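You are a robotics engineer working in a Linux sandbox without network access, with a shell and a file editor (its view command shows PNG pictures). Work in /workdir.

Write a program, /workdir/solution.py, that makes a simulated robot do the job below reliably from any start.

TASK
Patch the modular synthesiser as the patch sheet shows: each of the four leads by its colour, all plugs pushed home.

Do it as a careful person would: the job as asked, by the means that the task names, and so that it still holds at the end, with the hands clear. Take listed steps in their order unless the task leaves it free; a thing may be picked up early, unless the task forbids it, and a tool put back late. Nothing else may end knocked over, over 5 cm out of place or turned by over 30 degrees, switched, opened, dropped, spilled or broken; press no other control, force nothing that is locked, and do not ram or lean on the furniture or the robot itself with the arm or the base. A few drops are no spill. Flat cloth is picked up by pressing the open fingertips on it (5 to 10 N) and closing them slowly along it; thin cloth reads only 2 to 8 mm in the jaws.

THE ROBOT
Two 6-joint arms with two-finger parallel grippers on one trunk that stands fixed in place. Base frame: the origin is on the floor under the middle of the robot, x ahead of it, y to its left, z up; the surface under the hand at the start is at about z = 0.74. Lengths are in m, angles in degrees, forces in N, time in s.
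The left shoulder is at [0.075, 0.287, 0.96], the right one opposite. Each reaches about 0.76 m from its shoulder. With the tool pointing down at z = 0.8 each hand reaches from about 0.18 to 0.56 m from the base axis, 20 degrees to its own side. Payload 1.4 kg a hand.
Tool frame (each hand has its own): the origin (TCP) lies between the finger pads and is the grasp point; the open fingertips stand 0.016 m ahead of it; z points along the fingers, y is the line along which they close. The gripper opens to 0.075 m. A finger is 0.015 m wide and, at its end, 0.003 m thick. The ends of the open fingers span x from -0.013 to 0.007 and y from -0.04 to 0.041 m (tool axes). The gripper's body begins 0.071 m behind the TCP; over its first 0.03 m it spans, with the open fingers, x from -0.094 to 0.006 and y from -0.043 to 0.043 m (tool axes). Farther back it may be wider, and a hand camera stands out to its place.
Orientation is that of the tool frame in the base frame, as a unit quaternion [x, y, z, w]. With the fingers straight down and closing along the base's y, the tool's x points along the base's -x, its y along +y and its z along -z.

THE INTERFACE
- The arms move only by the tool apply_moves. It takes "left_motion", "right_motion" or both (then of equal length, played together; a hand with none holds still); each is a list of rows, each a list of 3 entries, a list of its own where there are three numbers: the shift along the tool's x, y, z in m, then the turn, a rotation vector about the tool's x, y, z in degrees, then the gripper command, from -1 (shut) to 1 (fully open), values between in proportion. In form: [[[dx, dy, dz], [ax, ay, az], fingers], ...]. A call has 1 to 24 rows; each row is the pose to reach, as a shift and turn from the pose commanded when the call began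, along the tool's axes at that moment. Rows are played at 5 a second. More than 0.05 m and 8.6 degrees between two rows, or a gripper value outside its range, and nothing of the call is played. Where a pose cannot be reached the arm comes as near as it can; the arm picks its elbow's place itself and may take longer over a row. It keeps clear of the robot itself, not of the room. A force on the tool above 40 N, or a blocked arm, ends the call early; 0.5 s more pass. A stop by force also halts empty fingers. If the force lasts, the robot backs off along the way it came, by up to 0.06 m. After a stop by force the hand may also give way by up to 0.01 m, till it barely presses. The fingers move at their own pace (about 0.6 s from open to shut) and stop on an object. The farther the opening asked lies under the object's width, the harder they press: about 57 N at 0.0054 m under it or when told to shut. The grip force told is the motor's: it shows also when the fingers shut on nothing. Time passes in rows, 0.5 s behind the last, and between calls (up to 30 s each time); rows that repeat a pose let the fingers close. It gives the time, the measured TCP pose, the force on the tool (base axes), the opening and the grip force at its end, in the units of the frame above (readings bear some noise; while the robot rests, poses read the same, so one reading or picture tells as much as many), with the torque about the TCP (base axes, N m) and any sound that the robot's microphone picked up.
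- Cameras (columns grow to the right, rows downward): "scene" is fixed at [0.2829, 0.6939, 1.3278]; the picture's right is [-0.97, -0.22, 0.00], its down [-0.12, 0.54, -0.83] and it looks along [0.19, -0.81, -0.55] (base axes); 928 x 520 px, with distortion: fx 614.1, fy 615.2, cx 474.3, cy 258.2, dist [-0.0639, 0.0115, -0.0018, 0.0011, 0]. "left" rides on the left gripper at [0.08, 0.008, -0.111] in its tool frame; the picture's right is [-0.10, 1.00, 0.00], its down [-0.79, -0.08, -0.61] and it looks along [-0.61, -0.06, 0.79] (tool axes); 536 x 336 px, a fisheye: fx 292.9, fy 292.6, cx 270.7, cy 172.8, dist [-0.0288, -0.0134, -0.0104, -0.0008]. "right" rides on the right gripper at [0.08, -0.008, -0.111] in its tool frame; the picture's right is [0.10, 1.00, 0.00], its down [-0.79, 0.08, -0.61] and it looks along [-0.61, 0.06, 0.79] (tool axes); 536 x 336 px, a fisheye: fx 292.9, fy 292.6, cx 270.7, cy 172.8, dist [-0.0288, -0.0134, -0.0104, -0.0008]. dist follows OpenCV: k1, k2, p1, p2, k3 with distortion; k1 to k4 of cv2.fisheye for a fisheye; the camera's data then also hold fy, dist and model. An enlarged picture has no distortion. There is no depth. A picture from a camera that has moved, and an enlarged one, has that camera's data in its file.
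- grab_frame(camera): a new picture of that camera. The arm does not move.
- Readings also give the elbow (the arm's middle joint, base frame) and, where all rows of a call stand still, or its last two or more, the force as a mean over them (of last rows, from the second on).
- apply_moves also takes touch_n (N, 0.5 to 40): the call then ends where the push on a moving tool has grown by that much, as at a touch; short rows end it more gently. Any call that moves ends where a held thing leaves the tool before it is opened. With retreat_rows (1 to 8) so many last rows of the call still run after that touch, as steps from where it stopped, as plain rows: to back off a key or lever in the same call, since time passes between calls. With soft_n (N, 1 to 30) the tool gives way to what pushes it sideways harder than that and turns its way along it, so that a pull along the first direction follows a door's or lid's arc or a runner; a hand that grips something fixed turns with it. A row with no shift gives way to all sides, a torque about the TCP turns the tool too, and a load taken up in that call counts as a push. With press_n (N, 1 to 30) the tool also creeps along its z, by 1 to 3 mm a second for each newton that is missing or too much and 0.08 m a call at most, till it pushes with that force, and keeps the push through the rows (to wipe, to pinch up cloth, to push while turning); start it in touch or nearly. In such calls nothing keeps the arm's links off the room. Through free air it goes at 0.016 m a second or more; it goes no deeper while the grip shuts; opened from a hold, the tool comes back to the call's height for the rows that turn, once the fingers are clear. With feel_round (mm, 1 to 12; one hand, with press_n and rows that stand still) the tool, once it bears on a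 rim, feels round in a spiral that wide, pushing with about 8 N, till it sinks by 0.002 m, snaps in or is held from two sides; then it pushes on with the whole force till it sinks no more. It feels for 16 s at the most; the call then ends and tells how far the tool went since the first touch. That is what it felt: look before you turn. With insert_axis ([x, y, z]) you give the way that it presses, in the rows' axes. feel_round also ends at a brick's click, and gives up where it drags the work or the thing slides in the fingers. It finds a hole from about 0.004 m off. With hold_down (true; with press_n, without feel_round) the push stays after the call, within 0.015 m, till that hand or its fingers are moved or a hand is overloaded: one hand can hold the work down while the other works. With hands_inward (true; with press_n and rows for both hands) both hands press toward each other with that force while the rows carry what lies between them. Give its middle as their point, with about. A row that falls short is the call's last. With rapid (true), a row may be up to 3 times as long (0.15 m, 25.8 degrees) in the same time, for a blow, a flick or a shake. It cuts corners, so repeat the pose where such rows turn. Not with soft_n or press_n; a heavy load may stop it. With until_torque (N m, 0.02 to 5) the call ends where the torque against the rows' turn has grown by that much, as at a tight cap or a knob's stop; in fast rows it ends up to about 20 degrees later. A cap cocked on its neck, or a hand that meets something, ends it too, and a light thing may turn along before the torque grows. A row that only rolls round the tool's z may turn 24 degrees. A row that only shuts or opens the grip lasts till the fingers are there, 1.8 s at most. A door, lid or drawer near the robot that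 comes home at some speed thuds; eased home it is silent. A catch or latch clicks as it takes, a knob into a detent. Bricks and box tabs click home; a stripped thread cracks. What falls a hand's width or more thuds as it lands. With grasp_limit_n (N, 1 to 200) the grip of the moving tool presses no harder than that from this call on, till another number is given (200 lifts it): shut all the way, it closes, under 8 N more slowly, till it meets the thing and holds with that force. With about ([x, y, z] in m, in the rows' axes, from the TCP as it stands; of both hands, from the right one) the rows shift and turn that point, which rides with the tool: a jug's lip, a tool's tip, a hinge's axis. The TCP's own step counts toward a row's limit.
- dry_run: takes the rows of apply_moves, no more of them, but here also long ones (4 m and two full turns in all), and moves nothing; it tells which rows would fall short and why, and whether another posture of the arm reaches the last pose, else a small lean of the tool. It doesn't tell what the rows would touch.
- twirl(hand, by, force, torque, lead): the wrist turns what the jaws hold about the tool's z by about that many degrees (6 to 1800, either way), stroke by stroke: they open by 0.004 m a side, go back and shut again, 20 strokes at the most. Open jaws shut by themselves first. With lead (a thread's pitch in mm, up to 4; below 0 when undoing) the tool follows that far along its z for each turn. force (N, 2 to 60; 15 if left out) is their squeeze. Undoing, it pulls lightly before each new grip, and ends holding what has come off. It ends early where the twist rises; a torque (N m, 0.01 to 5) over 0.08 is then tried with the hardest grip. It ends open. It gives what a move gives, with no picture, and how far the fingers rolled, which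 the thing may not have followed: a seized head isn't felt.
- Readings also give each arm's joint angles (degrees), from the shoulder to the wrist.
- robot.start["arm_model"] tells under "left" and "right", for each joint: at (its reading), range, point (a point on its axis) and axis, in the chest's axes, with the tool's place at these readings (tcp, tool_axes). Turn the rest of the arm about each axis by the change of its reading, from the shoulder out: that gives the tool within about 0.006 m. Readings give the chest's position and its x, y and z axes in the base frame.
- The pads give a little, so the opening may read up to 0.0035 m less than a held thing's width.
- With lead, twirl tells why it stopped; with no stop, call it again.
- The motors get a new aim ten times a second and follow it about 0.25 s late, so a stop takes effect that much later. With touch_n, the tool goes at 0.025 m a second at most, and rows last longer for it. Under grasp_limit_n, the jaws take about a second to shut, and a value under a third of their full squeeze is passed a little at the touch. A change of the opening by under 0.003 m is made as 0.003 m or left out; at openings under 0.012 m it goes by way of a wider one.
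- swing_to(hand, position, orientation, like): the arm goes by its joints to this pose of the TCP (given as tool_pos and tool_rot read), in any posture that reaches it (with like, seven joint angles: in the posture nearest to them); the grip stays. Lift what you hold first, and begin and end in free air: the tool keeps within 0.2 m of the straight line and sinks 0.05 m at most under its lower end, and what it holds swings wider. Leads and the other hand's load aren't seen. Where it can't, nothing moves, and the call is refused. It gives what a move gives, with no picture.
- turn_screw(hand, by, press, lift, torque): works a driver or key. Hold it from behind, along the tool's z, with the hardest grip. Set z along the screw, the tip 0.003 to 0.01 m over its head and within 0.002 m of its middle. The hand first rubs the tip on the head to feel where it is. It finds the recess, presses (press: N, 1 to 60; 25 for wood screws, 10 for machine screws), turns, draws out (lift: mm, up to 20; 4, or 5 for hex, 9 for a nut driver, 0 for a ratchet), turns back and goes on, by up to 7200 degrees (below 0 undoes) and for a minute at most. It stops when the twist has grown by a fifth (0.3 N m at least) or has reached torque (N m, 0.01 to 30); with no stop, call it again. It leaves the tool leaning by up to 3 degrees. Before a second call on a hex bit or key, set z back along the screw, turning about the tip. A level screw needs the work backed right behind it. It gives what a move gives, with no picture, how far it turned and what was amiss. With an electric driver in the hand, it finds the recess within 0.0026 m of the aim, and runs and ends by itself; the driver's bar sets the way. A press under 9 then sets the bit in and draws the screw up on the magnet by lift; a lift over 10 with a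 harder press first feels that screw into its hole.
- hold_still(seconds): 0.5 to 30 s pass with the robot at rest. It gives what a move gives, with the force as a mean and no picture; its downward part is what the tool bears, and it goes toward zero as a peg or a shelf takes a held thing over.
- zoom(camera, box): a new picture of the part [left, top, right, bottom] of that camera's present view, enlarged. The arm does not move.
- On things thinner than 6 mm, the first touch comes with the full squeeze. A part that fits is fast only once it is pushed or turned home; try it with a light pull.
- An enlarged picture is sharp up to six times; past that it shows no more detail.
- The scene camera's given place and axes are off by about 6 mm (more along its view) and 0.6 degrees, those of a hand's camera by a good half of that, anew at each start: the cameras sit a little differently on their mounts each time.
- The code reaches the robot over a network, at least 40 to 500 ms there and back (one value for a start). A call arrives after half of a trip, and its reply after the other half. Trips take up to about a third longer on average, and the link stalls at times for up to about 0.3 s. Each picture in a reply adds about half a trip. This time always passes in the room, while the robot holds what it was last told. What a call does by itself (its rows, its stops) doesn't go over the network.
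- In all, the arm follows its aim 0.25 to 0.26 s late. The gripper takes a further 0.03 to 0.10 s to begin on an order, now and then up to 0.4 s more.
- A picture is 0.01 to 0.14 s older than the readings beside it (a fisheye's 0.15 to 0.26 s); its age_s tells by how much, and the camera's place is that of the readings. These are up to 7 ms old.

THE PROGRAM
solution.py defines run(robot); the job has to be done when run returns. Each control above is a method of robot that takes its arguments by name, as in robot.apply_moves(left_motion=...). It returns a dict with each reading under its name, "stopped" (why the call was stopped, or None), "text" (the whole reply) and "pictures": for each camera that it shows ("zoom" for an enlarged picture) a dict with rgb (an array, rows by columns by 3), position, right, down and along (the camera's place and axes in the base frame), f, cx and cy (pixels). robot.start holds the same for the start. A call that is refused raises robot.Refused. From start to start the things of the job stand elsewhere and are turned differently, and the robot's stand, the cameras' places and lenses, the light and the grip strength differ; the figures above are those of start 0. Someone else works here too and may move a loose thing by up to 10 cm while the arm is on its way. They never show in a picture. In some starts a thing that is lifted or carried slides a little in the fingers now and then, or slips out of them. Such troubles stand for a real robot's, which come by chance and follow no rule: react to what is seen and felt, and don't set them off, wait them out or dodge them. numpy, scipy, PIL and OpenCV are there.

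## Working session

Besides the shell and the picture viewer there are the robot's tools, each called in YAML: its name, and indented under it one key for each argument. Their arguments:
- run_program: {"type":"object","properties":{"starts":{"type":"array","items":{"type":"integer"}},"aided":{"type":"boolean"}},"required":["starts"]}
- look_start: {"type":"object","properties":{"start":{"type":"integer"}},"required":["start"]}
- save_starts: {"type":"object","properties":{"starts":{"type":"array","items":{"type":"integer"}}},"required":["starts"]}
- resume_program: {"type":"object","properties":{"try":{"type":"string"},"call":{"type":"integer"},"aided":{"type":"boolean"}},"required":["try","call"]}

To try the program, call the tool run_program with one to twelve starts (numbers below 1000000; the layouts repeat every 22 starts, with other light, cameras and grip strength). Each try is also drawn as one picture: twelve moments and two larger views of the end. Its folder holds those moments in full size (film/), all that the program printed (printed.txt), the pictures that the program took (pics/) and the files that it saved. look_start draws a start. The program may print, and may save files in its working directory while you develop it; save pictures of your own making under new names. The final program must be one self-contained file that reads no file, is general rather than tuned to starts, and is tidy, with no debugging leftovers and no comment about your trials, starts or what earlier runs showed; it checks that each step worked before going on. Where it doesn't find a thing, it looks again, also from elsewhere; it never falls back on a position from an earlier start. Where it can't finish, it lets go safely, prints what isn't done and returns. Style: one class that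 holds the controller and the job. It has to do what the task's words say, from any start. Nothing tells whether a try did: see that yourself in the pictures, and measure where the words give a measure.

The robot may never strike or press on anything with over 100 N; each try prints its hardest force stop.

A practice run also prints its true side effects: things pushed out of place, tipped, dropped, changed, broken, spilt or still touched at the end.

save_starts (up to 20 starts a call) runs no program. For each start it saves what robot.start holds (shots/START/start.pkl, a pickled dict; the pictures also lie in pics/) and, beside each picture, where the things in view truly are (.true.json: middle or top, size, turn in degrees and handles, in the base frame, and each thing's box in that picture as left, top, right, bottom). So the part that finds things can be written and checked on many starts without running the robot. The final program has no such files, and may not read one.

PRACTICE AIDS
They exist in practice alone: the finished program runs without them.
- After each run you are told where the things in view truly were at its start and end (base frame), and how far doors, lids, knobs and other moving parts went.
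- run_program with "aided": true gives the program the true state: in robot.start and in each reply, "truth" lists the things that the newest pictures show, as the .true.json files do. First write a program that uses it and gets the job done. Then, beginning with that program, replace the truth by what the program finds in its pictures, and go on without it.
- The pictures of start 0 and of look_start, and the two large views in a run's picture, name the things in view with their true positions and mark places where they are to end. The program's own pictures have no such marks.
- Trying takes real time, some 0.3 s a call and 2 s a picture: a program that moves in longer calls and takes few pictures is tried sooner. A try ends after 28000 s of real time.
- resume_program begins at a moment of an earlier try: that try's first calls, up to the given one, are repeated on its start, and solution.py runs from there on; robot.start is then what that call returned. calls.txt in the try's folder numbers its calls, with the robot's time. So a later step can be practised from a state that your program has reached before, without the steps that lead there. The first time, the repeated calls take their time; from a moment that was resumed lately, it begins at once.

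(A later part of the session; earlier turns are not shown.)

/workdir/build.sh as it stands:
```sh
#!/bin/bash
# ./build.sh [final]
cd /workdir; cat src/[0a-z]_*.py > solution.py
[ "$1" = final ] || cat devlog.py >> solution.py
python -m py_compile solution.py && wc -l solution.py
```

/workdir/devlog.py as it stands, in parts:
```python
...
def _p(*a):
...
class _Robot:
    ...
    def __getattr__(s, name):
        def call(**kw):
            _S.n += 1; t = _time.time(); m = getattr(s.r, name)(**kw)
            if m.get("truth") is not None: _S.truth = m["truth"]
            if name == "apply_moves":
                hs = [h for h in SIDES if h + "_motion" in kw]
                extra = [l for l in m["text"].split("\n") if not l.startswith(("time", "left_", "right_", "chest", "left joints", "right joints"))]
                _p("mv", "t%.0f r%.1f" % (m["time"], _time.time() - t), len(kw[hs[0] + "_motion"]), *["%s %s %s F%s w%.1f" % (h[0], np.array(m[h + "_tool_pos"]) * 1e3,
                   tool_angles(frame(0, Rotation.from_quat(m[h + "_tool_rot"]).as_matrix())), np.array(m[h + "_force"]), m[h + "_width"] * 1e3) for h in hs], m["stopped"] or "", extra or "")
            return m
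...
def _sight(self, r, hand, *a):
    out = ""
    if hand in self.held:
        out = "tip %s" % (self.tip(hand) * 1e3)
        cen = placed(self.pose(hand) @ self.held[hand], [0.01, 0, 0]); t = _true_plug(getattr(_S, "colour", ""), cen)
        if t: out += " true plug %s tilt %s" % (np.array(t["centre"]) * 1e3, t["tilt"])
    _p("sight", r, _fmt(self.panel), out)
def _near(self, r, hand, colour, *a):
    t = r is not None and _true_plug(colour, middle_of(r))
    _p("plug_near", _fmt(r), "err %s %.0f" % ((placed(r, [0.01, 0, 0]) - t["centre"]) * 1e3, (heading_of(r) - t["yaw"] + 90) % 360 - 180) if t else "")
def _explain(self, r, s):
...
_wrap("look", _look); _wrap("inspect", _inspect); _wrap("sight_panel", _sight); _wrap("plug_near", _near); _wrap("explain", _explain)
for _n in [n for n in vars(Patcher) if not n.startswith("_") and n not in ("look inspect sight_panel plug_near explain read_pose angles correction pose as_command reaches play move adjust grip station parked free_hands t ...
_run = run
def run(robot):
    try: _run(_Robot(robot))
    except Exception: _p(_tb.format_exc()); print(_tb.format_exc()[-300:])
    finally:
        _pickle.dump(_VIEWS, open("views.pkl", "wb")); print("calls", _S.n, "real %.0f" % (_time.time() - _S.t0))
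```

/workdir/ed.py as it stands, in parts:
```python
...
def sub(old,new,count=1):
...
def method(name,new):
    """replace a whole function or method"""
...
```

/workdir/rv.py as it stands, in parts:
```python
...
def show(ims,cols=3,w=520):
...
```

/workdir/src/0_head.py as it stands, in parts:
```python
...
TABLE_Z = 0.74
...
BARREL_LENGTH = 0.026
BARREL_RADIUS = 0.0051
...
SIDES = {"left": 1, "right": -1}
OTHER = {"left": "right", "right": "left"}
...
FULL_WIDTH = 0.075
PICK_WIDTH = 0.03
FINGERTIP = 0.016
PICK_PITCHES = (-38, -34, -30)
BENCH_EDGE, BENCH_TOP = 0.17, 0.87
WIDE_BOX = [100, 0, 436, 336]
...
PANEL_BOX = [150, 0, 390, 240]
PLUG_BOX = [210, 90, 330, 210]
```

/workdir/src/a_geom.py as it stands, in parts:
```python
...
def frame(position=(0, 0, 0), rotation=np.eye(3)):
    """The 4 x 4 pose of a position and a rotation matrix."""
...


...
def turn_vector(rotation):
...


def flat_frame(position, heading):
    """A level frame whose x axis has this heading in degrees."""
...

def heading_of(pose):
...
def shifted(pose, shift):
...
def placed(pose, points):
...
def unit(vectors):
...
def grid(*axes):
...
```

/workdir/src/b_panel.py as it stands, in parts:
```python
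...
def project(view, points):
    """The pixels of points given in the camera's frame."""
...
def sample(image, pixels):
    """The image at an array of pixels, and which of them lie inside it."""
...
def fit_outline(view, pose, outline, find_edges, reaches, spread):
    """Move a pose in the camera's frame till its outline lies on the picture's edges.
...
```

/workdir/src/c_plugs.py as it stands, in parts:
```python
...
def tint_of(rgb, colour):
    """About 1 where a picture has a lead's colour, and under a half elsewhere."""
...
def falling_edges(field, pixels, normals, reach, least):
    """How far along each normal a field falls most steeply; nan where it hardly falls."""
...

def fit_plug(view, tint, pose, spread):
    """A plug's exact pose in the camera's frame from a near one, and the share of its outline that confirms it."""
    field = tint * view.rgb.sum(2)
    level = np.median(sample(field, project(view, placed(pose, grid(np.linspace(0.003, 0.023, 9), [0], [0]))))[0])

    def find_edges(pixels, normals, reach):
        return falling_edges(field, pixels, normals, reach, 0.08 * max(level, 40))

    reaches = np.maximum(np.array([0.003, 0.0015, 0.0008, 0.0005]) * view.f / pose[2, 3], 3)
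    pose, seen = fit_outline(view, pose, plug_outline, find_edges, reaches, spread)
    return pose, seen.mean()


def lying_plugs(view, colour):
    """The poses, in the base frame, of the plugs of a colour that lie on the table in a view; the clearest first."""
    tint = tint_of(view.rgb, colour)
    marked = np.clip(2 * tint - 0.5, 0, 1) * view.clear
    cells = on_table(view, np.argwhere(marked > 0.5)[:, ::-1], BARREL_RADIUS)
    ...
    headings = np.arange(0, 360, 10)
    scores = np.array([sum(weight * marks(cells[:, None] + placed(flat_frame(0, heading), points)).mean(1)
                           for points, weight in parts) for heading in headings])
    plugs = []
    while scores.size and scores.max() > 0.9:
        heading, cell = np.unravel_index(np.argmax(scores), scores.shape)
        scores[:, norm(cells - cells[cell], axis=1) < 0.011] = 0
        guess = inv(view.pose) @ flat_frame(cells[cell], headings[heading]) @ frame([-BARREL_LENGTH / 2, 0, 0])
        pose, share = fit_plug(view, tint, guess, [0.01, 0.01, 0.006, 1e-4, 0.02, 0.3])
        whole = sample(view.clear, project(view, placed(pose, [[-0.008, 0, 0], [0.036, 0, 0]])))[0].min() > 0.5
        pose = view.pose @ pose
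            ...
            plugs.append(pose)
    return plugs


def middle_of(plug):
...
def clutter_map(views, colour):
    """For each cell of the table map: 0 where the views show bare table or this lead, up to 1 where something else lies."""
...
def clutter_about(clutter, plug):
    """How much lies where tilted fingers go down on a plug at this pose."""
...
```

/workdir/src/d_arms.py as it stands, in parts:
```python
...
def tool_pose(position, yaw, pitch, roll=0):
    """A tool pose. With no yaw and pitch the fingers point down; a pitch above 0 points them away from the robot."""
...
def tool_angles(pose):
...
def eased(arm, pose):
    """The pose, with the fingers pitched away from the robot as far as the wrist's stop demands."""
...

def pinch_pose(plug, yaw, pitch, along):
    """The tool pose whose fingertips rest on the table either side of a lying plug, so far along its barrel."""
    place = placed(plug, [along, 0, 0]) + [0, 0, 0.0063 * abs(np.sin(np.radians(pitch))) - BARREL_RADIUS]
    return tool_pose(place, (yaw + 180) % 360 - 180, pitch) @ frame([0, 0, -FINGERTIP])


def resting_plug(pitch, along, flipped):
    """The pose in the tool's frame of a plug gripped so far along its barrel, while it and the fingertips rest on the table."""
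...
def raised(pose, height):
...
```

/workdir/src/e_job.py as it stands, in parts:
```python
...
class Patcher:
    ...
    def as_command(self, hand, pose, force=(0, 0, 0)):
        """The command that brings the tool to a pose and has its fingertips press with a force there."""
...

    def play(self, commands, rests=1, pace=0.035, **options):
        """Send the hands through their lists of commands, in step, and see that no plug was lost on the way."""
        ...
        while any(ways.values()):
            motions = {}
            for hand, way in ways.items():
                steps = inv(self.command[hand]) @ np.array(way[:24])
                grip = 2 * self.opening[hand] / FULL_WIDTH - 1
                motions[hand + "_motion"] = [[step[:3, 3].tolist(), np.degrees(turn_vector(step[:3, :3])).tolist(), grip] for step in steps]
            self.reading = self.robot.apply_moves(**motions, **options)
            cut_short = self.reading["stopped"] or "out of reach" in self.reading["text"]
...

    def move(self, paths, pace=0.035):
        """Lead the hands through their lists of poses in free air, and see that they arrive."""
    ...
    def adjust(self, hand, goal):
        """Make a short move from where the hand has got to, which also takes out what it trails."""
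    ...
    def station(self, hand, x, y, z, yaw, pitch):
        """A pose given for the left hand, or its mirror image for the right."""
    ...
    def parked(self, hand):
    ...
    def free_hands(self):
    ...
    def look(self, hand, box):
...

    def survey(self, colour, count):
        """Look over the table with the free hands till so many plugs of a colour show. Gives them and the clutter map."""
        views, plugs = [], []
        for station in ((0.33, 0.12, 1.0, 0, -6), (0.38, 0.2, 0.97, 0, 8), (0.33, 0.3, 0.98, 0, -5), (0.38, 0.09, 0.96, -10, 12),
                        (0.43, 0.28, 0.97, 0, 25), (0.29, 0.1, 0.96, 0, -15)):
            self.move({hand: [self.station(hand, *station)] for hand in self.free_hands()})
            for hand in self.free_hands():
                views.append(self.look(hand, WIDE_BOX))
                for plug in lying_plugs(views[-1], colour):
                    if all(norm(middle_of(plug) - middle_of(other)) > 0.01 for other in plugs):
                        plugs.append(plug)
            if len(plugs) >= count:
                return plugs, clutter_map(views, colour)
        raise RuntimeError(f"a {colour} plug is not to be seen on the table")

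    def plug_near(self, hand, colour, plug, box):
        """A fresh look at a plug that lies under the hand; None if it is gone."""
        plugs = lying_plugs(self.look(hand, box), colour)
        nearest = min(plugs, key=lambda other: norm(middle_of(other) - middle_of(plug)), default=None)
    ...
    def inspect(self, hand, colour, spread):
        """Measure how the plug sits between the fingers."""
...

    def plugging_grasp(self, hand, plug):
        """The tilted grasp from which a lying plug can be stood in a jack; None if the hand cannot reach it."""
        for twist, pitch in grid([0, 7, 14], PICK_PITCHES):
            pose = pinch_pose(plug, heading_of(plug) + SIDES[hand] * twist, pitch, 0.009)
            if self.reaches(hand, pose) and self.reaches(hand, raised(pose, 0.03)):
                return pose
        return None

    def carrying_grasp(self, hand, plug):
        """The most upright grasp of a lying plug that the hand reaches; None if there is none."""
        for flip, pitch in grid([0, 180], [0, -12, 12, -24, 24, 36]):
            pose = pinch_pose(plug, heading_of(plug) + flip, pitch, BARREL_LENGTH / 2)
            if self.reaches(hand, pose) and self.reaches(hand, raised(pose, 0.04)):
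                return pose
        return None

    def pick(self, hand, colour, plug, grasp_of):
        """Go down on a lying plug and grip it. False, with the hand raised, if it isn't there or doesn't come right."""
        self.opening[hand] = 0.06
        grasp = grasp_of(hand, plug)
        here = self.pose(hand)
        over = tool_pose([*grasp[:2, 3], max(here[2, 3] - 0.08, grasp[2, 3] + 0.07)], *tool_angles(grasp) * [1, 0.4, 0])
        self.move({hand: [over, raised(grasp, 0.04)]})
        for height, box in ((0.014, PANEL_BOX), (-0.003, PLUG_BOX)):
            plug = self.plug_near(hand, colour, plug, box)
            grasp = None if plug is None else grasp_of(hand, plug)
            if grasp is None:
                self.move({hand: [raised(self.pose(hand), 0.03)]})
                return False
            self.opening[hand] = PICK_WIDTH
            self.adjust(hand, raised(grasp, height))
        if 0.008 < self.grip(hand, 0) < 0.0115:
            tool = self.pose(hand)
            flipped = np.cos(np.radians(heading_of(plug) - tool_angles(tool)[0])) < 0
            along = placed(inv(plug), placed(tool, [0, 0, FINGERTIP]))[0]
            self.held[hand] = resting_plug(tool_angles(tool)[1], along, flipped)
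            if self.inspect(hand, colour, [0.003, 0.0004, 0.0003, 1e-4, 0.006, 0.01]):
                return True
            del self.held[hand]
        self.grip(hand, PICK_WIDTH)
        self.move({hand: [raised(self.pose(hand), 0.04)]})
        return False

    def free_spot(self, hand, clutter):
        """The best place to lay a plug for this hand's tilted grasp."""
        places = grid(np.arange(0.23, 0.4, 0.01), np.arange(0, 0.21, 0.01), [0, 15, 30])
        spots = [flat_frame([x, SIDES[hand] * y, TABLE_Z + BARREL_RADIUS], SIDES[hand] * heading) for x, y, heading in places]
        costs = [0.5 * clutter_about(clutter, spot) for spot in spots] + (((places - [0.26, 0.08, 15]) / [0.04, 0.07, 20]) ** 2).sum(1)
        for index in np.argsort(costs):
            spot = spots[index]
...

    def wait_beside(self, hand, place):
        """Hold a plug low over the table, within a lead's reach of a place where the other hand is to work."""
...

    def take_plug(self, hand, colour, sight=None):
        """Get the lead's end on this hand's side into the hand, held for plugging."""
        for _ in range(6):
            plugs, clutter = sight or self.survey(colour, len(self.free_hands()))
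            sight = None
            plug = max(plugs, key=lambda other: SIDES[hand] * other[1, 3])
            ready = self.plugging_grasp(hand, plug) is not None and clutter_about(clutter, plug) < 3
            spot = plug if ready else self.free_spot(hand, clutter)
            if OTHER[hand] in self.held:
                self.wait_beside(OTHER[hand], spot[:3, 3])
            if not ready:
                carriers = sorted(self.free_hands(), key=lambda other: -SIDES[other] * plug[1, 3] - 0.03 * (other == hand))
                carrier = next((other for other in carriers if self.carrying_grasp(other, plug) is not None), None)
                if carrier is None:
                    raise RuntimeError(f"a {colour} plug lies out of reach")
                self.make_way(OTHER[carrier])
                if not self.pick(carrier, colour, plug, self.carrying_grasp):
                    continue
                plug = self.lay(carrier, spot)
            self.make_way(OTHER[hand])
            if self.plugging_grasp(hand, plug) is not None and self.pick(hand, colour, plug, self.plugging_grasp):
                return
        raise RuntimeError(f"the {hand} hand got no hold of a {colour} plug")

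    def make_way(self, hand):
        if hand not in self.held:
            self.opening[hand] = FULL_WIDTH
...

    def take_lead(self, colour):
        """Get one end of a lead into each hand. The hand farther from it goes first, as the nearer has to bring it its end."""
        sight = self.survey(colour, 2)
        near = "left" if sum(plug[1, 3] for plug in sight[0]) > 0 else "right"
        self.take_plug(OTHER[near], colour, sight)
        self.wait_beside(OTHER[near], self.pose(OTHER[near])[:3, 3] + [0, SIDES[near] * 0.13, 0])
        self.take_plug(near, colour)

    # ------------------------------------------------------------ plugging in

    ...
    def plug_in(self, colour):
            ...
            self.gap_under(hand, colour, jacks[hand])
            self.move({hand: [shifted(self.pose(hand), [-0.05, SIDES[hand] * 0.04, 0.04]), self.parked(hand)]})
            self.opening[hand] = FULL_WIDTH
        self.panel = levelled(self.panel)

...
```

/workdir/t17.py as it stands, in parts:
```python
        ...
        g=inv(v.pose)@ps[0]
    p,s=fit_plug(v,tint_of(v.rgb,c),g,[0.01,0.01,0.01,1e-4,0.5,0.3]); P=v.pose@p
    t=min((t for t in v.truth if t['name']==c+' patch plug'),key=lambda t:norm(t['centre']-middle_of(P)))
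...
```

```bash
cd /workdir && python - <<'E'
from ed import *
method('fit_plug','''
def fit_plug(view, tint, pose, spread):
    """A plug's exact pose in the camera's frame from a near one, and the share of its outline that confirms it."""
    slides = np.linspace(-2.5, 2.5, 41)[:, None, None] * spread[0] * np.array([1, 0, 0])
    barrel, before = (sample(np.clip(tint, 0, 0.7), project(view, placed(pose, grid(stretch, [-0.002, 0, 0.002], [0]) + slides)))[0].mean((1, 2))
                      for stretch in (np.linspace(0.001, 0.008, 8), np.linspace(-0.008, -0.001, 8)))
    pose = pose @ frame(slides[np.argmax(barrel - before - 2 * np.abs(slides[:, 0, 0])), 0])
    field = tint * view.rgb.sum(2)
    level = np.median(sample(field, project(view, placed(pose, grid(np.linspace(0.003, 0.023, 9), [0], [0]))))[0])

    def find_edges(pixels, normals, reach):
        return falling_edges(field, pixels, normals, reach, 0.08 * max(level, 40))

    reaches = np.maximum(np.array([0.003, 0.0015, 0.0008, 0.0005]) * view.f / pose[2, 3], 3)
    pose, seen = fit_outline(view, pose, plug_outline, find_edges, reaches, spread)
    return pose, seen.mean()
''')
sub('[0.01, 0.01, 0.006, 1e-4, 0.02, 0.3]','[0.003, 0.01, 0.006, 1e-4, 0.15, 0.3]')
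method('pinch_pose','''
def pinch_pose(plug, yaw, pitch, along):
    """The tool pose whose fingertips rest on the table either side of a lying plug, so far along its barrel."""
    place = placed(plug, [along, 0, 0])
    place[2] = ground_of(plug) + 0.0063 * abs(np.sin(np.radians(pitch)))
    return tool_pose(place, (yaw + 180) % 360 - 180, pitch) @ frame([0, 0, -FINGERTIP])
''')
method('resting_plug','''
def ground_of(plug):
    """The height of the lowest point of a lying plug's barrel."""
    return placed(plug, [[0, 0, 0], [BARREL_LENGTH, 0, 0]])[:, 2].min() - BARREL_RADIUS


def fingertip_height(tool):
    return placed(tool, [[0.006, 0, FINGERTIP], [-0.0065, 0, FINGERTIP]])[:, 2].min()


def centred(tool, plug):
    """The pose in the tool's frame that a lying plug takes when fingers that rest on the table shut on it."""
    gap = ground_of(plug) - fingertip_height(tool)
    plug = inv(tool) @ raised(plug, -gap if abs(gap) < 0.004 else 0)
    axis, side = unit(plug[:3, 0] * [1, 0, 1]), np.array([0, np.sign(plug[1, 1]), 0])
    return frame(middle_of(plug) * [1, 0, 1] - axis * BARREL_LENGTH / 2, np.transpose([axis, side, np.cross(axis, side)]))
''')
sub('''    def play(self, commands, rests=1''','''    def rows(self, hand, commands):
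        grip = 2 * self.opening[hand] / FULL_WIDTH - 1
        return [[step[:3, 3].tolist(), np.degrees(turn_vector(step[:3, :3])).tolist(), grip]
                for step in inv(self.command[hand]) @ np.array(commands)]

    def allows(self, paths):
        """Whether the robot lets its hands take these poses together, clear of each other and of its body."""
        motions = {hand + "_motion": self.rows(hand, [eased(self.arms[hand], self.as_command(hand, pose)) for pose in path])
                   for hand, path in paths.items()}
        return "fall short" not in self.robot.dry_run(**motions)["text"]

    def play(self, commands, rests=1''')
sub('''            motions = {}
            for hand, way in ways.items():
                steps = inv(self.command[hand]) @ np.array(way[:24])
                grip = 2 * self.opening[hand] / FULL_WIDTH - 1
                motions[hand + "_motion"] = [[step[:3, 3].tolist(), np.degrees(turn_vector(step[:3, :3])).tolist(), grip] for step in steps]
''','''            motions = {hand + "_motion": self.rows(hand, way[:24]) for hand, way in ways.items()}
''')
method('survey','''
    def survey(self, colour, count):
        """Look over the table with the free hands till so many loose plugs of a colour show. Gives them and the clutter map."""
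        views, plugs = [], []
        known = [self.pose(hand) @ plug for hand, plug in self.held.items()]
        least = max([0.19 - SIDES[hand] * self.pose(hand)[1, 3] for hand in self.held], default=0)
        for x, y, *rest in ((0.33, 0.12, 1.0, 0, -2), (0.38, 0.2, 0.97, 0, 8), (0.33, 0.3, 0.98, 0, -2), (0.38, 0.09, 0.96, -10, 12),
                            (0.43, 0.28, 0.97, 0, 25), (0.29, 0.1, 0.93, 0, -12)):
            self.move({hand: [self.station(hand, x, max(y, least), *rest)] for hand in self.free_hands()})
            for hand in self.free_hands():
                views.append(self.look(hand, WIDE_BOX))
                for plug in lying_plugs(views[-1], colour):
                    if all(norm(middle_of(plug) - middle_of(other)) > 0.012 for other in plugs + known):
                        plugs.append(plug)
            if len(plugs) >= count:
                return plugs, clutter_map(views, colour)
        raise RuntimeError(f"a {colour} plug is not to be seen on the table")
''')
method('plugging_grasp','''
    def plugging_grasp(self, hand, plug):
        """The tilted grasp from which a lying plug can be stood in a jack; None if the hand cannot reach it."""
        for pitch in PICK_PITCHES:
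            pose = pinch_pose(plug, heading_of(plug), pitch, GRIP_PLACE)
            if self.reaches(hand, pose) and self.reaches(hand, raised(pose, 0.03)):
                return pose
        return None
''')
sub('FINGERTIP = 0.016\n','CAGE_WIDTH = 0.0135\nFINGERTIP = 0.016\nGRIP_PLACE = 0.011\n')
method('pick','''
    def pick(self, hand, colour, plug, grasp_of):
        """Go down on a lying plug and grip it. False, with the hand raised, if it isn't there or doesn't come right."""
        self.opening[hand] = 0.06
        grasp = grasp_of(hand, plug)
        here = self.pose(hand)
        over = tool_pose([*grasp[:2, 3], max(here[2, 3] - 0.08, grasp[2, 3] + 0.07)], *tool_angles(grasp) * [1, 0.4, 0])
        self.make_way(OTHER[hand], [over, raised(grasp, 0.04), grasp])
        self.move({hand: [over, raised(grasp, 0.04)]})
        for height, box in ((0.014, PANEL_BOX), (-0.003, PLUG_BOX)):
            plug = self.plug_near(hand, colour, plug, box)
            grasp = None if plug is None else grasp_of(hand, plug)
            if grasp is None or not self.allows({hand: [grasp]}):
                self.move({hand: [raised(self.pose(hand), 0.03)]})
                return False
            self.opening[hand] = PICK_WIDTH
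            self.adjust(hand, raised(grasp, height))
        return self.shut_on(hand, colour, plug)

    def shut_on(self, hand, colour, plug):
        """Grip the plug that lies between the fingers. False, with the hand raised, if it doesn't come right."""
        if 0.008 < self.grip(hand, 0) < 0.0115:
            self.held[hand] = centred(self.pose(hand), plug)
            if self.inspect(hand, colour, [0.003, 0.0004, 0.0003, 1e-4, 0.006, 0.01]):
                return True
            del self.held[hand]
        self.leave_plug(hand)
        return False

    def leave_plug(self, hand):
        self.grip(hand, PICK_WIDTH)
        self.move({hand: [raised(self.pose(hand), 0.05)]})
''')
method('lay','''
    def set_down(self, hand, spot):
        """Carry the held plug to a spot, turned as near to the spot's heading as the wrist allows, and rest it there."""
        here = self.pose(hand)
        plug = here @ self.held[hand]
        yaw, pitch, _ = tool_angles(here)
        pitch += np.degrees(np.arcsin(plug[2, 0])) * np.sign(self.held[hand][0, 0])
        swing = (heading_of(spot) - heading_of(plug) + 180) % 360 - 180
        for share, ahead, easing in grid([1, 0.75, 0.5, 0.25, 0], [0, 0.02, 0.05], [0, 0.35, 0.7]):
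            tool = tool_pose(0, (yaw + share * swing + 180) % 360 - 180, pitch * (1 - easing))
            tool = shifted(tool, middle_of(spot) + [ahead, 0, 0] - middle_of(tool @ self.held[hand]))
            tool = raised(tool, TABLE_Z - min(ground_of(tool @ self.held[hand]), fingertip_height(tool)))
            if self.reaches(hand, tool) and self.reaches(hand, raised(tool, 0.04)):
                break
        else:
            tool = here
        path = [raised(here, 0.035), raised(tool, 0.035), raised(tool, 0.01), raised(tool, -0.003)]
        if here[0, 3] > tool[0, 3] + 0.07:
            path.insert(1, tool_pose([tool[0, 3] + 0.04, here[1, 3], tool[2, 3] + 0.035], yaw, tool_angles(tool)[1]))
        self.make_way(OTHER[hand], [tool, pinch_pose(spot, heading_of(spot), PICK_PITCHES[0], GRIP_PLACE)])
        self.move({hand: path}, 0.025)
        tool = self.pose(hand)
        plug = tool @ self.held.pop(hand)
        return flat_frame([*plug[:2, 3], min(ground_of(plug), fingertip_height(tool)) + BARREL_RADIUS], heading_of(plug))

    def regrip(self, hand, colour, plug):
        """Tilt the hand about a plug that it has set down. The fingers stay close, as the cable would swing it round."""
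        grasp = self.plugging_grasp(hand, plug)
        self.grip(hand, CAGE_WIDTH)
        self.move({hand: [raised(grasp, 0.002)]})
        view = self.look(hand, PLUG_BOX)
        pose, share = fit_plug(view, tint_of(view.rgb, colour), inv(view.pose) @ plug, [0.006, 0.002, 0.003, 1e-4, 0.15, 0.1])
        if share < 0.5:
            self.leave_plug(hand)
            return False
        plug = view.pose @ pose
        self.adjust(hand, raised(pinch_pose(plug, *tool_angles(grasp)[:2], GRIP_PLACE), -0.003))
        return self.shut_on(hand, colour, plug)
''')
method('wait_beside','')
method('take_plug','''
    def take_plug(self, hand, colour, sight=None):
        """Get the lead's end on this hand's side into the hand, held for plugging."""
        for _ in range(8):
            plugs, clutter = sight or self.survey(colour, len(self.free_hands()))
            sight = None
            plug = max(plugs, key=lambda other: SIDES[hand] * other[1, 3])
            if self.plugging_grasp(hand, plug) is not None and clutter_about(clutter, plug) < 3 \\
                    and (not self.held or SIDES[hand] * heading_of(plug) > -10):
                if self.pick(hand, colour, plug, self.plugging_grasp):
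                    return
                continue
            carrier = next((other for other in (hand, OTHER[hand]) if other not in self.held and self.carrying_grasp(other, plug) is not None), None)
            if carrier is None:
                raise RuntimeError(f"a {colour} plug lies out of reach")
            if self.pick(carrier, colour, plug, self.carrying_grasp):
                forwards = self.held[carrier][0, 0] < 0
                plug = self.set_down(carrier, self.free_spot(hand, clutter))
                if carrier == hand and forwards and self.plugging_grasp(hand, plug) is not None:
                    if self.regrip(hand, colour, plug):
                        return
                else:
                    self.leave_plug(carrier)
                    sight = [plug], clutter
        raise RuntimeError(f"the {hand} hand got no hold of a {colour} plug")
''')
method('make_way','''
    def make_way(self, hand, poses):
        """Take a hand out of the way of the other one's poses: parked if it is free, else low and within the lead's reach."""
        if hand not in self.held:
            self.opening[hand] = FULL_WIDTH
            self.move({hand: [self.parked(hand)]})
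            return
        here = self.pose(hand)
        inner = max(SIDES[hand] * pose[1, 3] for pose in poses)
        for apart in np.arange(0.14, 0.23, 0.02):
            goal = self.waiting(hand, max(inner + apart, -0.03))
            if self.allows({hand: [shifted(goal, [0, -SIDES[hand] * 0.015, 0])] * len(poses), OTHER[hand]: poses}):
                break
        if norm(goal[:3, 3] - here[:3, 3]) > 0.01:
            self.move({hand: [raised(here, goal[2, 3] + 0.02 - here[2, 3]), raised(goal, 0.02), goal]}, 0.025)

    def waiting(self, hand, y):
        """A pose that holds the plug about level, just over the table, so that its cable does not lift the other plug."""
        level = -np.degrees(np.arctan2(-self.held[hand][2, 0], -self.held[hand][0, 0]))
        for easing, x in grid([0, 5, 10, 20], [0.28, 0.26, 0.3]):
            pose = self.station(hand, x, y, TABLE_Z + 0.03, 10, level + easing)
            if self.reaches(hand, pose):
                break
        return pose
''')
method('take_lead','''
    def take_lead(self, colour):
        """Get one end of a lead into each hand. The hand farther from it goes first, as the nearer has to bring it its end."""
        sight = self.survey(colour, 2)
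        near = "left" if sum(plug[1, 3] for plug in sight[0]) > 0 else "right"
        self.take_plug(OTHER[near], colour, sight)
        self.make_way(OTHER[near], [self.station(near, 0.31, 0.06, TABLE_Z + FINGERTIP, 0, 0)])
        self.take_plug(near, colour)
''')
sub('''    if hand in self.held:
        out = "tip %s"''','''    if hand in self.held:
        out = "pitch %.1f " % np.degrees(np.arcsin((inv(self.panel) @ self.pose(hand) @ self.held[hand])[0, 0])) + "tip %s"''')
sub('''"err %s %.0f" % ((placed(r, [0.01, 0, 0]) - t["centre"]) * 1e3, (heading_of(r) - t["yaw"] + 90) % 360 - 180) if t else "")''','''"err %s %.0f tilt %.1f true %.0f" % ((placed(r, [0.01, 0, 0]) - t["centre"]) * 1e3, (heading_of(r) - t["yaw"] + 90) % 360 - 180, np.degrees(np.arcsin(r[2, 0])), 90 - t["tilt"]) if t else "")''')
sub('upright tip run make_way','upright tip run make_way rows allows waiting')
sub('''            if name == "apply_moves":''','''            if name == "dry_run" and "short" in m["text"]: _p("dry", m["text"][:200])
            if name == "apply_moves":''')
sub('''    try: _run(_Robot(robot))
    except Exception: _p(_tb.format_exc()); print(_tb.format_exc()[-300:])''','''    try: _run(_Robot(robot))
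    except Exception as e: _p(_tb.format_exc()[-600:] if not isinstance(e, RuntimeError) else ""); print("FAILED", repr(e))''')
E
./build.sh
```

```text
1190 solution.py
```

run_program:
  starts: [3,5]
  aided: true

```text
start 3: the program ran to its end; ended at 54 s after 51 calls; force stops 0; side effects: ms red lead a is still touched; ms red lead b is still touched; picture: runs/012_start3/film.png
truly, at the start (base frame, m): red synthesiser lead middle [0.376, 0.058, 0.743]; red patch plug middle [0.305, 0.12, 0.745], turned -118.0 degrees; red patch plug middle [0.284, 0.081, 0.745], turned -118.0 degrees; yellow synthesiser lead middle [0.483, -0.211, 0.743]; yellow patch plug middle [0.389, -0.222, 0.745], turned -69.0 degrees; yellow patch plug middle [0.405, -0.263, 0.745], turned -69.0 degrees; green synthesiser lead middle [0.361, 0.276, 0.743]; green patch plug middle [0.268, 0.268, 0.745], turned -71.0 degrees; green patch plug middle [0.282, 0.226, 0.745], turned -71.0 degrees; blue synthesiser lead middle [0.476, -0.046, 0.743]; blue patch plug middle [0.386, -0.073, 0.745], turned -60.0 degrees; blue patch plug middle [0.408, -0.111, 0.745], turned -60.0 degrees; oscillator knob middle [0.565, 0.096, 0.805], turned to 0.0 degrees (shut -135.0, open 135.0); filter knob middle [0.562, 0.036, 0.805], turned to 0.0 degrees (shut -135.0, open 135.0); wave knob middle [0.559, -0.023, 0.805], turned to 0.0 degrees (shut -135.0, open 135.0); modular synthesiser middle [0.537, -0.022, 0.77], turned -93.0 degrees
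truly, at the end (base frame, m): red synthesiser lead middle [0.376, -0.051, 0.754]; red patch plug middle [0.324, 0.06, 0.745], turned -144.0 degrees; red patch plug middle [0.278, -0.091, 0.771], turned -99.0 degrees; yellow synthesiser lead middle [0.483, -0.211, 0.743]; yellow patch plug middle [0.389, -0.222, 0.745], turned -69.0 degrees; yellow patch plug middle [0.405, -0.263, 0.745], turned -69.0 degrees; green synthesiser lead middle [0.361, 0.276, 0.743]; green patch plug middle [0.268, 0.268, 0.745], turned -71.0 degrees; green patch plug middle [0.282, 0.226, 0.745], turned -71.0 degrees; blue synthesiser lead middle [0.476, -0.046, 0.743]; blue patch plug middle [0.386, -0.073, 0.745], turned -60.0 degrees; blue patch plug middle [0.408, -0.111, 0.745], turned -60.0 degrees; modular synthesiser middle [0.537, -0.022, 0.77], turned -93.0 degrees; filter knob middle [0.562, 0.036, 0.805], turned to 0.0 degrees (shut -135.0, open 135.0); oscillator knob middle [0.565, 0.096, 0.805], turned to 0.0 degrees (shut -135.0, open 135.0); wave knob middle [0.559, -0.023, 0.805], turned to 0.0 degrees (shut -135.0, open 135.0)
truly, parts that move: oscillator knob turns from -135 (shut) to 135 (open) degrees: 0 at the start, 0 to 0 on the way, 0 at the end; filter knob turns from -135 (shut) to 135 (open) degrees: 0 at the start, 0 to 0 on the way, 0 at the end; wave knob turns from -135 (shut) to 135 (open) degrees: 0 at the start, 0 to 0 on the way, 0 at the end; amplifier knob turns from -135 (shut) to 135 (open) degrees: 0 at the start, 0 to 0 on the way, 0 at the end; envelope knob turns from -135 (shut) to 135 (open) degrees: 0 at the start, 0 to 0 on the way, 0 at the end
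FAILED RuntimeError('the right hand did not get where it was sent')
calls 51 real 68

start 5: the program ran to its end; ended at 32 s after 24 calls; force stops 0; side effects: none; picture: runs/012_start5/film.png
truly, at the start (base frame, m): red synthesiser lead middle [0.408, 0.205, 0.743]; red patch plug middle [0.314, 0.199, 0.745], turned -73.0 degrees; red patch plug middle [0.327, 0.157, 0.745], turned -73.0 degrees; yellow synthesiser lead middle [0.446, -0.12, 0.743]; yellow patch plug middle [0.355, -0.096, 0.745], turned -91.0 degrees; yellow patch plug middle [0.354, -0.14, 0.745], turned -91.0 degrees; green synthesiser lead middle [0.442, 0.314, 0.743]; green patch plug middle [0.374, 0.38, 0.745], turned -120.0 degrees; green patch plug middle [0.352, 0.342, 0.745], turned -120.0 degrees; blue synthesiser lead middle [0.441, 0.066, 0.743]; blue patch plug middle [0.348, 0.076, 0.745], turned -83.0 degrees; blue patch plug middle [0.353, 0.033, 0.745], turned -83.0 degrees; oscillator knob middle [0.593, 0.248, 0.805], turned to -0.0 degrees (shut -135.0, open 135.0); filter knob middle [0.59, 0.188, 0.805], turned to -0.0 degrees (shut -135.0, open 135.0); wave knob middle [0.587, 0.129, 0.805], turned to -0.0 degrees (shut -135.0, open 135.0); modular synthesiser middle [0.565, 0.13, 0.77], turned -93.0 degrees
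truly, at the end (base frame, m): red synthesiser lead middle [0.408, 0.205, 0.743]; red patch plug middle [0.314, 0.199, 0.745], turned -73.0 degrees; red patch plug middle [0.327, 0.157, 0.745], turned -73.0 degrees; yellow synthesiser lead middle [0.446, -0.12, 0.743]; yellow patch plug middle [0.355, -0.096, 0.745], turned -91.0 degrees; yellow patch plug middle [0.354, -0.14, 0.745], turned -91.0 degrees; green synthesiser lead middle [0.442, 0.314, 0.743]; green patch plug middle [0.374, 0.38, 0.745], turned -120.0 degrees; green patch plug middle [0.352, 0.342, 0.745], turned -120.0 degrees; blue synthesiser lead middle [0.441, 0.066, 0.743]; blue patch plug middle [0.348, 0.076, 0.745], turned -83.0 degrees; blue patch plug middle [0.353, 0.033, 0.745], turned -83.0 degrees; modular synthesiser middle [0.565, 0.13, 0.77], turned -93.0 degrees; envelope knob middle [0.584, 0.069, 0.805], turned to -0.0 degrees (shut -135.0, open 135.0); wave knob middle [0.587, 0.129, 0.805], turned to -0.0 degrees (shut -135.0, open 135.0); amplifier knob middle [0.582, 0.009, 0.805], turned to -0.0 degrees (shut -135.0, open 135.0)
truly, parts that move: oscillator knob turns from -135 (shut) to 135 (open) degrees: -0 at the start, -0 to -0 on the way, -0 at the end; filter knob turns from -135 (shut) to 135 (open) degrees: -0 at the start, -0 to -0 on the way, -0 at the end; wave knob turns from -135 (shut) to 135 (open) degrees: -0 at the start, -0 to -0 on the way, -0 at the end; envelope knob turns from -135 (shut) to 135 (open) degrees: -0 at the start, -0 to -0 on the way, -0 at the end; amplifier knob turns from -135 (shut) to 135 (open) degrees: -0 at the start, -0 to -0 on the way, -0 at the end
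FAILED RuntimeError('the right hand did not get where it was sent')
calls 24 real 27
```

```bash
cd /workdir && cat > tr.sh <<'E'
#!/bin/bash
# tr.sh RUN from to [width]
awk -v a=${2:-0} -v b=${3:-99999} '$1+0>=a && $1+0<=b' $(ls -d /workdir/runs/$1* | tail -1)/trace.txt | sed 's/hand out of reach, approached as far as the arm can/OOR/; s/  */ /g; s/\[ /[/g; s/ \]/]/g' | cut -c1-${4:-260}
E
chmod +x tr.sh; ./tr.sh 012_start3 22; ./tr.sh 012_start5 22
```

```text
 22 < survey [[<[277.1 83.3 744.7] h-30>,<[298.8 121.4 744.8] h-30>],arr]
 22 > take_plug right red [[<[277.1 83.3 744.7] h-30>,<[298.8 121.4 744.8] h-30>],arr]
 22 > pick right red <[277.1 83.3 744.7] h-30> plugging_grasp
 23 mv t26 r1.1 5 l [306. 246. 970.4] [1.4 -7.5 -1.6] F[0.1 -0.2 0.7] w74.9 
 24 mv t29 r1.6 12 r [293.3 83.4 795.3] [-27.8 -34.6 2.3] F[-1.2 -0.7 -1.4] w60.0 
 25 plug_near <[276.3 80.5 749.4] h-29> err [1. -5.4 4.6] -1 tilt 1.0 true 0
 27 mv t31 r0.7 4 r [288.1 82.9 778.1] [-27.1 -38.5 2.5] F[-1.2 -0.5 -0.4] w30.0 
 28 plug_near <[276.7 80.6 750.7] h-29> err [1.4 -5.2 5.8] -1 tilt 0.4 true 0
 30 mv t33 r0.8 4 r [289.6 82. 763.] [-27.1 -38.8 2.1] F[-2.1 -1.1 1.1] w30.0 
 30 > shut_on right red <[276.7 80.6 750.7] h-29>
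 31 mv t34 r1.5 2 r [290.2 82.8 762.8] [-27. -39. 2.2] F[-0.7 -0.8 1.6] w9.6 
 32 inspect True tip in tool [19.2 -0.1 29.9] axis 38.7 -0.0
 32 < shut_on True
 32 < pick True
 34 mv t38 r4.7 11 r [282.5 -64.5 771.] [-8.5 -33.1 2.5] F[0.6 -0.6 1.2] w9.6 
 34 > take_plug left red
 34 > survey red 1
 35 mv t40 r2.9 5 l [329. 130.1 999.7] [1.5 -3. -1.1] F[1. -0.5 0.1] w74.9 
 36 < survey [[<[310.9 87.3 744.9] h-53>],arr]
 36 > pick left red <[310.9 87.3 744.9] h-53> carrying_grasp
 37 dry left hand would fall short: row 2, 3 (row 2: the arm would meet the other arm; short by 0.061 m and 0.0 degrees; another posture of the arm reaches the last pose)
 38 dry left hand would fall short: row 2, 3 (row 2: the arm would meet the other arm; short by 0.02 m and 0.0 degrees; another posture of the arm reaches the last pose)
 40 mv t43 r3.4 5 r [282.7 -91.6 768.3] [-8.3 -32.9 2.8] F[-0.7 0.4 0.2] w9.6 
 41 mv t46 r5.3 13 l [316.3 89.2 798.1] [-51.9 -1.2 -2.6] F[0.5 -0.1 0.8] w60.0 
 42 plug_near <[315.5 61.5 747.1] h-56> err [0.1 -5.8 2.] -2 tilt -0.6 true 0
 44 mv t49 r3.2 6 l [323.9 64.1 770.7] [-54.8 -2.1 -2.7] F[-0.8 0.7 0.9] w30.0 
 45 plug_near <[315.6 60.4 747.9] h-56> err [0.2 -6.9 2.5] -2 tilt -1.8 true 0
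 47 mv t51 r2.6 4 l [325.5 62.2 757.4] [-54.7 -2. -2.6] F[-0.8 -0.6 2.2] w30.0 
 47 > shut_on left red <[315.6 60.4 747.9] h-56>
 48 mv t52 r2.7 2 l [325.9 62. 757.4] [-54.7 -1.9 -2.6] F[1.2 0.4 1.6] w9.6 
 49 inspect True tip in tool [28.8 0.1 9.7] axis -1.7 0.1
 49 < shut_on True
 49 < pick True
 49 > free_spot left arr
 49 < free_spot <[270. 60. 745.1] h15>
 49 > set_down left <[270. 60. 745.1] h15>
 51 mv t54 r2.6 5 r [282.3 -86.8 784.4] [-8.6 -33.2 2.2] F[1.9 -0.1 -1.2] w9.6 ['right OOR: row 2 (row 2: the arm would meet the other arm; short by 0.005 m and 0.0 degrees)']
 51 ! set_down RuntimeError('the right hand did not get where it was sent')
 51 ! take_plug RuntimeError('the right hand did not get where it was sent')
 51 ! take_lead RuntimeError('the right hand did not get where it was sent')
 51 
 22 < survey [[<[296.7 197.1 745.8] h17>,<[309.7 155.3 745.7] h17>],arr]
 22 > take_plug right red [[<[296.7 197.1 745.8] h17>,<[309.7 155.3 745.7] h17>],arr]
 22 > pick right red <[309.7 155.3 745.7] h17> carrying_grasp
 23 mv t29 r1.0 5 l [317.5 234.6 969.8] [2.2 -3.6 -0.9] F[2.1 -0.1 0.5] w74.9 
 24 mv t32 r1.3 14 r [328.3 109.7 937.8] [12.9 12.6 0.3] F[3.1 1. 2.2] w59.8 ['right OOR: row 8 (row 8: the arm would meet the other arm; short by 0.009 m and 1.0 degrees)']
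 24 ! pick RuntimeError('the right hand did not get where it was sent')
 24 ! take_plug RuntimeError('the right hand did not get where it was sent')
 24 ! take_lead RuntimeError('the right hand did not get where it was sent')
 24 
```

```bash
cd /workdir && python - <<'E'
from ed import *
method('parked','''
    def park(self, hand, away_from=0.0):
        """Take a free hand up and out to its side, clear of where the other one is to work."""
        if hand not in self.held:
            self.opening[hand] = FULL_WIDTH
            self.move({hand: [self.station(hand, 0.31, np.clip(SIDES[hand] * away_from + 0.27, 0.24, 0.5), 0.97, 0, -3)]})
''')
method('plugging_grasp','''
    def first_grasp(self, hand, grasps):
        """The first of these grasps that the hand can go down on; None if there is none."""
        for grasp in grasps:
            if self.reaches(hand, grasp) and self.reaches(hand, raised(grasp, 0.03)) \\
                    and self.allows({hand: [raised(grasp, 0.07), raised(grasp, 0.035), shifted(grasp, [0, -SIDES[hand] * 0.003, 0])]}):
                return grasp
        return None

    def plugging_grasp(self, hand, plug):
        """The tilted grasp from which a lying plug can be stood in a jack."""
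        return self.first_grasp(hand, (pinch_pose(plug, heading_of(plug), pitch, GRIP_PLACE) for pitch in PICK_PITCHES))
''')
method('carrying_grasp','''
    def carrying_grasp(self, hand, plug):
        """An upright grasp of a lying plug. Where room is short, the fingers may swing the plug round as they shut."""
        return self.first_grasp(hand, (pinch_pose(plug, heading_of(plug) + flip + SIDES[hand] * twist, pitch, BARREL_LENGTH / 2)
                                       for flip, twist, pitch in grid([0, 180], [0, 15, 30], [0, -12, 12, -24, 24, 36])))
''')
method('pick','''
    def pick(self, hand, colour, plug, grasp_of):
        """Go down on a lying plug and grip it. False, with the hand raised, if it isn't there or doesn't come right."""
        self.opening[hand] = 0.06
        grasp = grasp_of(hand, plug)
        if grasp is None:
            return False
        over = tool_pose([*grasp[:2, 3], grasp[2, 3] + 0.07], *tool_angles(grasp))
        self.move({hand: [shifted(over, [0, SIDES[hand] * 0.02, 0.04]), raised(grasp, 0.04)]})
        for height, box in ((0.014, PANEL_BOX), (-0.003, PLUG_BOX)):
            plug = self.plug_near(hand, colour, plug, box)
            grasp = None if plug is None else grasp_of(hand, plug)
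            if grasp is None:
                self.move({hand: [raised(self.pose(hand), 0.03)]})
                return False
            self.opening[hand] = PICK_WIDTH + 0.02 * abs(plug[:3, 0] @ grasp[:3, 1])
            self.adjust(hand, raised(grasp, height))
        return self.shut_on(hand, colour, plug)
''')
sub('''        self.make_way(OTHER[hand], [tool, pinch_pose(spot, heading_of(spot), PICK_PITCHES[0], GRIP_PLACE)])
''','''        if OTHER[hand] in self.held:
            self.make_way(OTHER[hand], path + [here, pinch_pose(spot, heading_of(spot), PICK_PITCHES[1], GRIP_PLACE)])
        self.park(OTHER[hand], spot[1, 3])
''')
method('regrip','''
    def regrip(self, hand, colour, plug):
        """Tilt the hand about a plug that it has set down. The fingers stay close, as the cable would swing it round."""
        grasp = self.plugging_grasp(hand, plug)
        if grasp is not None:
            self.grip(hand, CAGE_WIDTH)
            self.move({hand: [raised(grasp, 0.002)]})
            view = self.look(hand, PLUG_BOX)
            pose, share = fit_plug(view, tint_of(view.rgb, colour), inv(view.pose) @ plug, [0.006, 0.002, 0.003, 1e-4, 0.15, 0.1])
            if share > 0.5:
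                plug = view.pose @ pose
                self.adjust(hand, raised(pinch_pose(plug, *tool_angles(grasp)[:2], GRIP_PLACE), -0.003))
                return self.shut_on(hand, colour, plug)
        self.leave_plug(hand)
        return False
''')
method('take_plug','''
    def take_plug(self, hand, colour, sight=None):
        """Get the lead's end on this hand's side into the hand, held for plugging."""
        for _ in range(8):
            plugs, clutter = sight or self.survey(colour, len(self.free_hands()))
            sight = None
            plug = max(plugs, key=lambda other: SIDES[hand] * other[1, 3])
            carrier = hand if self.held or SIDES[hand] * plug[1, 3] > -0.17 else OTHER[hand]
            self.park(OTHER[carrier], plug[1, 3])
            if carrier == hand and clutter_about(clutter, plug) < 3 and self.plugging_grasp(hand, plug) is not None:
                if self.pick(hand, colour, plug, self.plugging_grasp):
                    return
            elif self.pick(carrier, colour, plug, self.carrying_grasp):
                forwards = self.held[carrier][0, 0] < 0
                plug = self.set_down(carrier, self.free_spot(hand, clutter))
                if carrier != hand or not forwards:
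                    self.leave_plug(carrier)
                    sight = [plug], clutter
                elif self.regrip(hand, colour, plug):
                    return
        raise RuntimeError(f"the {hand} hand got no hold of a {colour} plug")
''')
method('make_way','''
    def make_way(self, hand, poses):
        """Hold a plug out of the way of the other hand's poses, but within the lead's reach of them."""
        inner = max(SIDES[hand] * pose[1, 3] for pose in poses)
        for apart in np.arange(0.15, 0.23, 0.02):
            goal = self.waiting(hand, inner + apart)
            if self.allows({hand: [shifted(goal, [0, -SIDES[hand] * 0.015, 0])] * len(poses), OTHER[hand]: poses}):
                break
        if not -0.04 < SIDES[hand] * (goal[1, 3] - self.pose(hand)[1, 3]) < 0.005:
            self.carry_low(hand, goal)

    def carry_low(self, hand, goal):
        here = self.pose(hand)
        self.move({hand: [raised(here, goal[2, 3] + 0.02 - here[2, 3]), raised(goal, 0.02), goal]}, 0.025)
''')
method('take_lead','''
    def take_lead(self, colour):
        """Get one end of a lead into each hand. The hand farther from it goes first and draws it toward the middle."""
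        sight = self.survey(colour, 2)
        first = "right" if sum(plug[1, 3] for plug in sight[0]) > 0 else "left"
        self.take_plug(first, colour, sight)
        self.carry_low(first, self.waiting(first, 0.11))
        self.take_plug(OTHER[first], colour)
''')
sub('''[shifted(self.pose(hand), [-0.05, SIDES[hand] * 0.04, 0.04]), self.parked(hand)]})
            self.opening[hand] = FULL_WIDTH''','''[shifted(self.pose(hand), [-0.05, SIDES[hand] * 0.04, 0.04])]})
            self.park(hand, placed(self.panel, jacks[OTHER[hand]])[1])''')
sub('station parked free_hands','station park first_grasp free_hands')
E
./build.sh
```

```text
1192 solution.py
```

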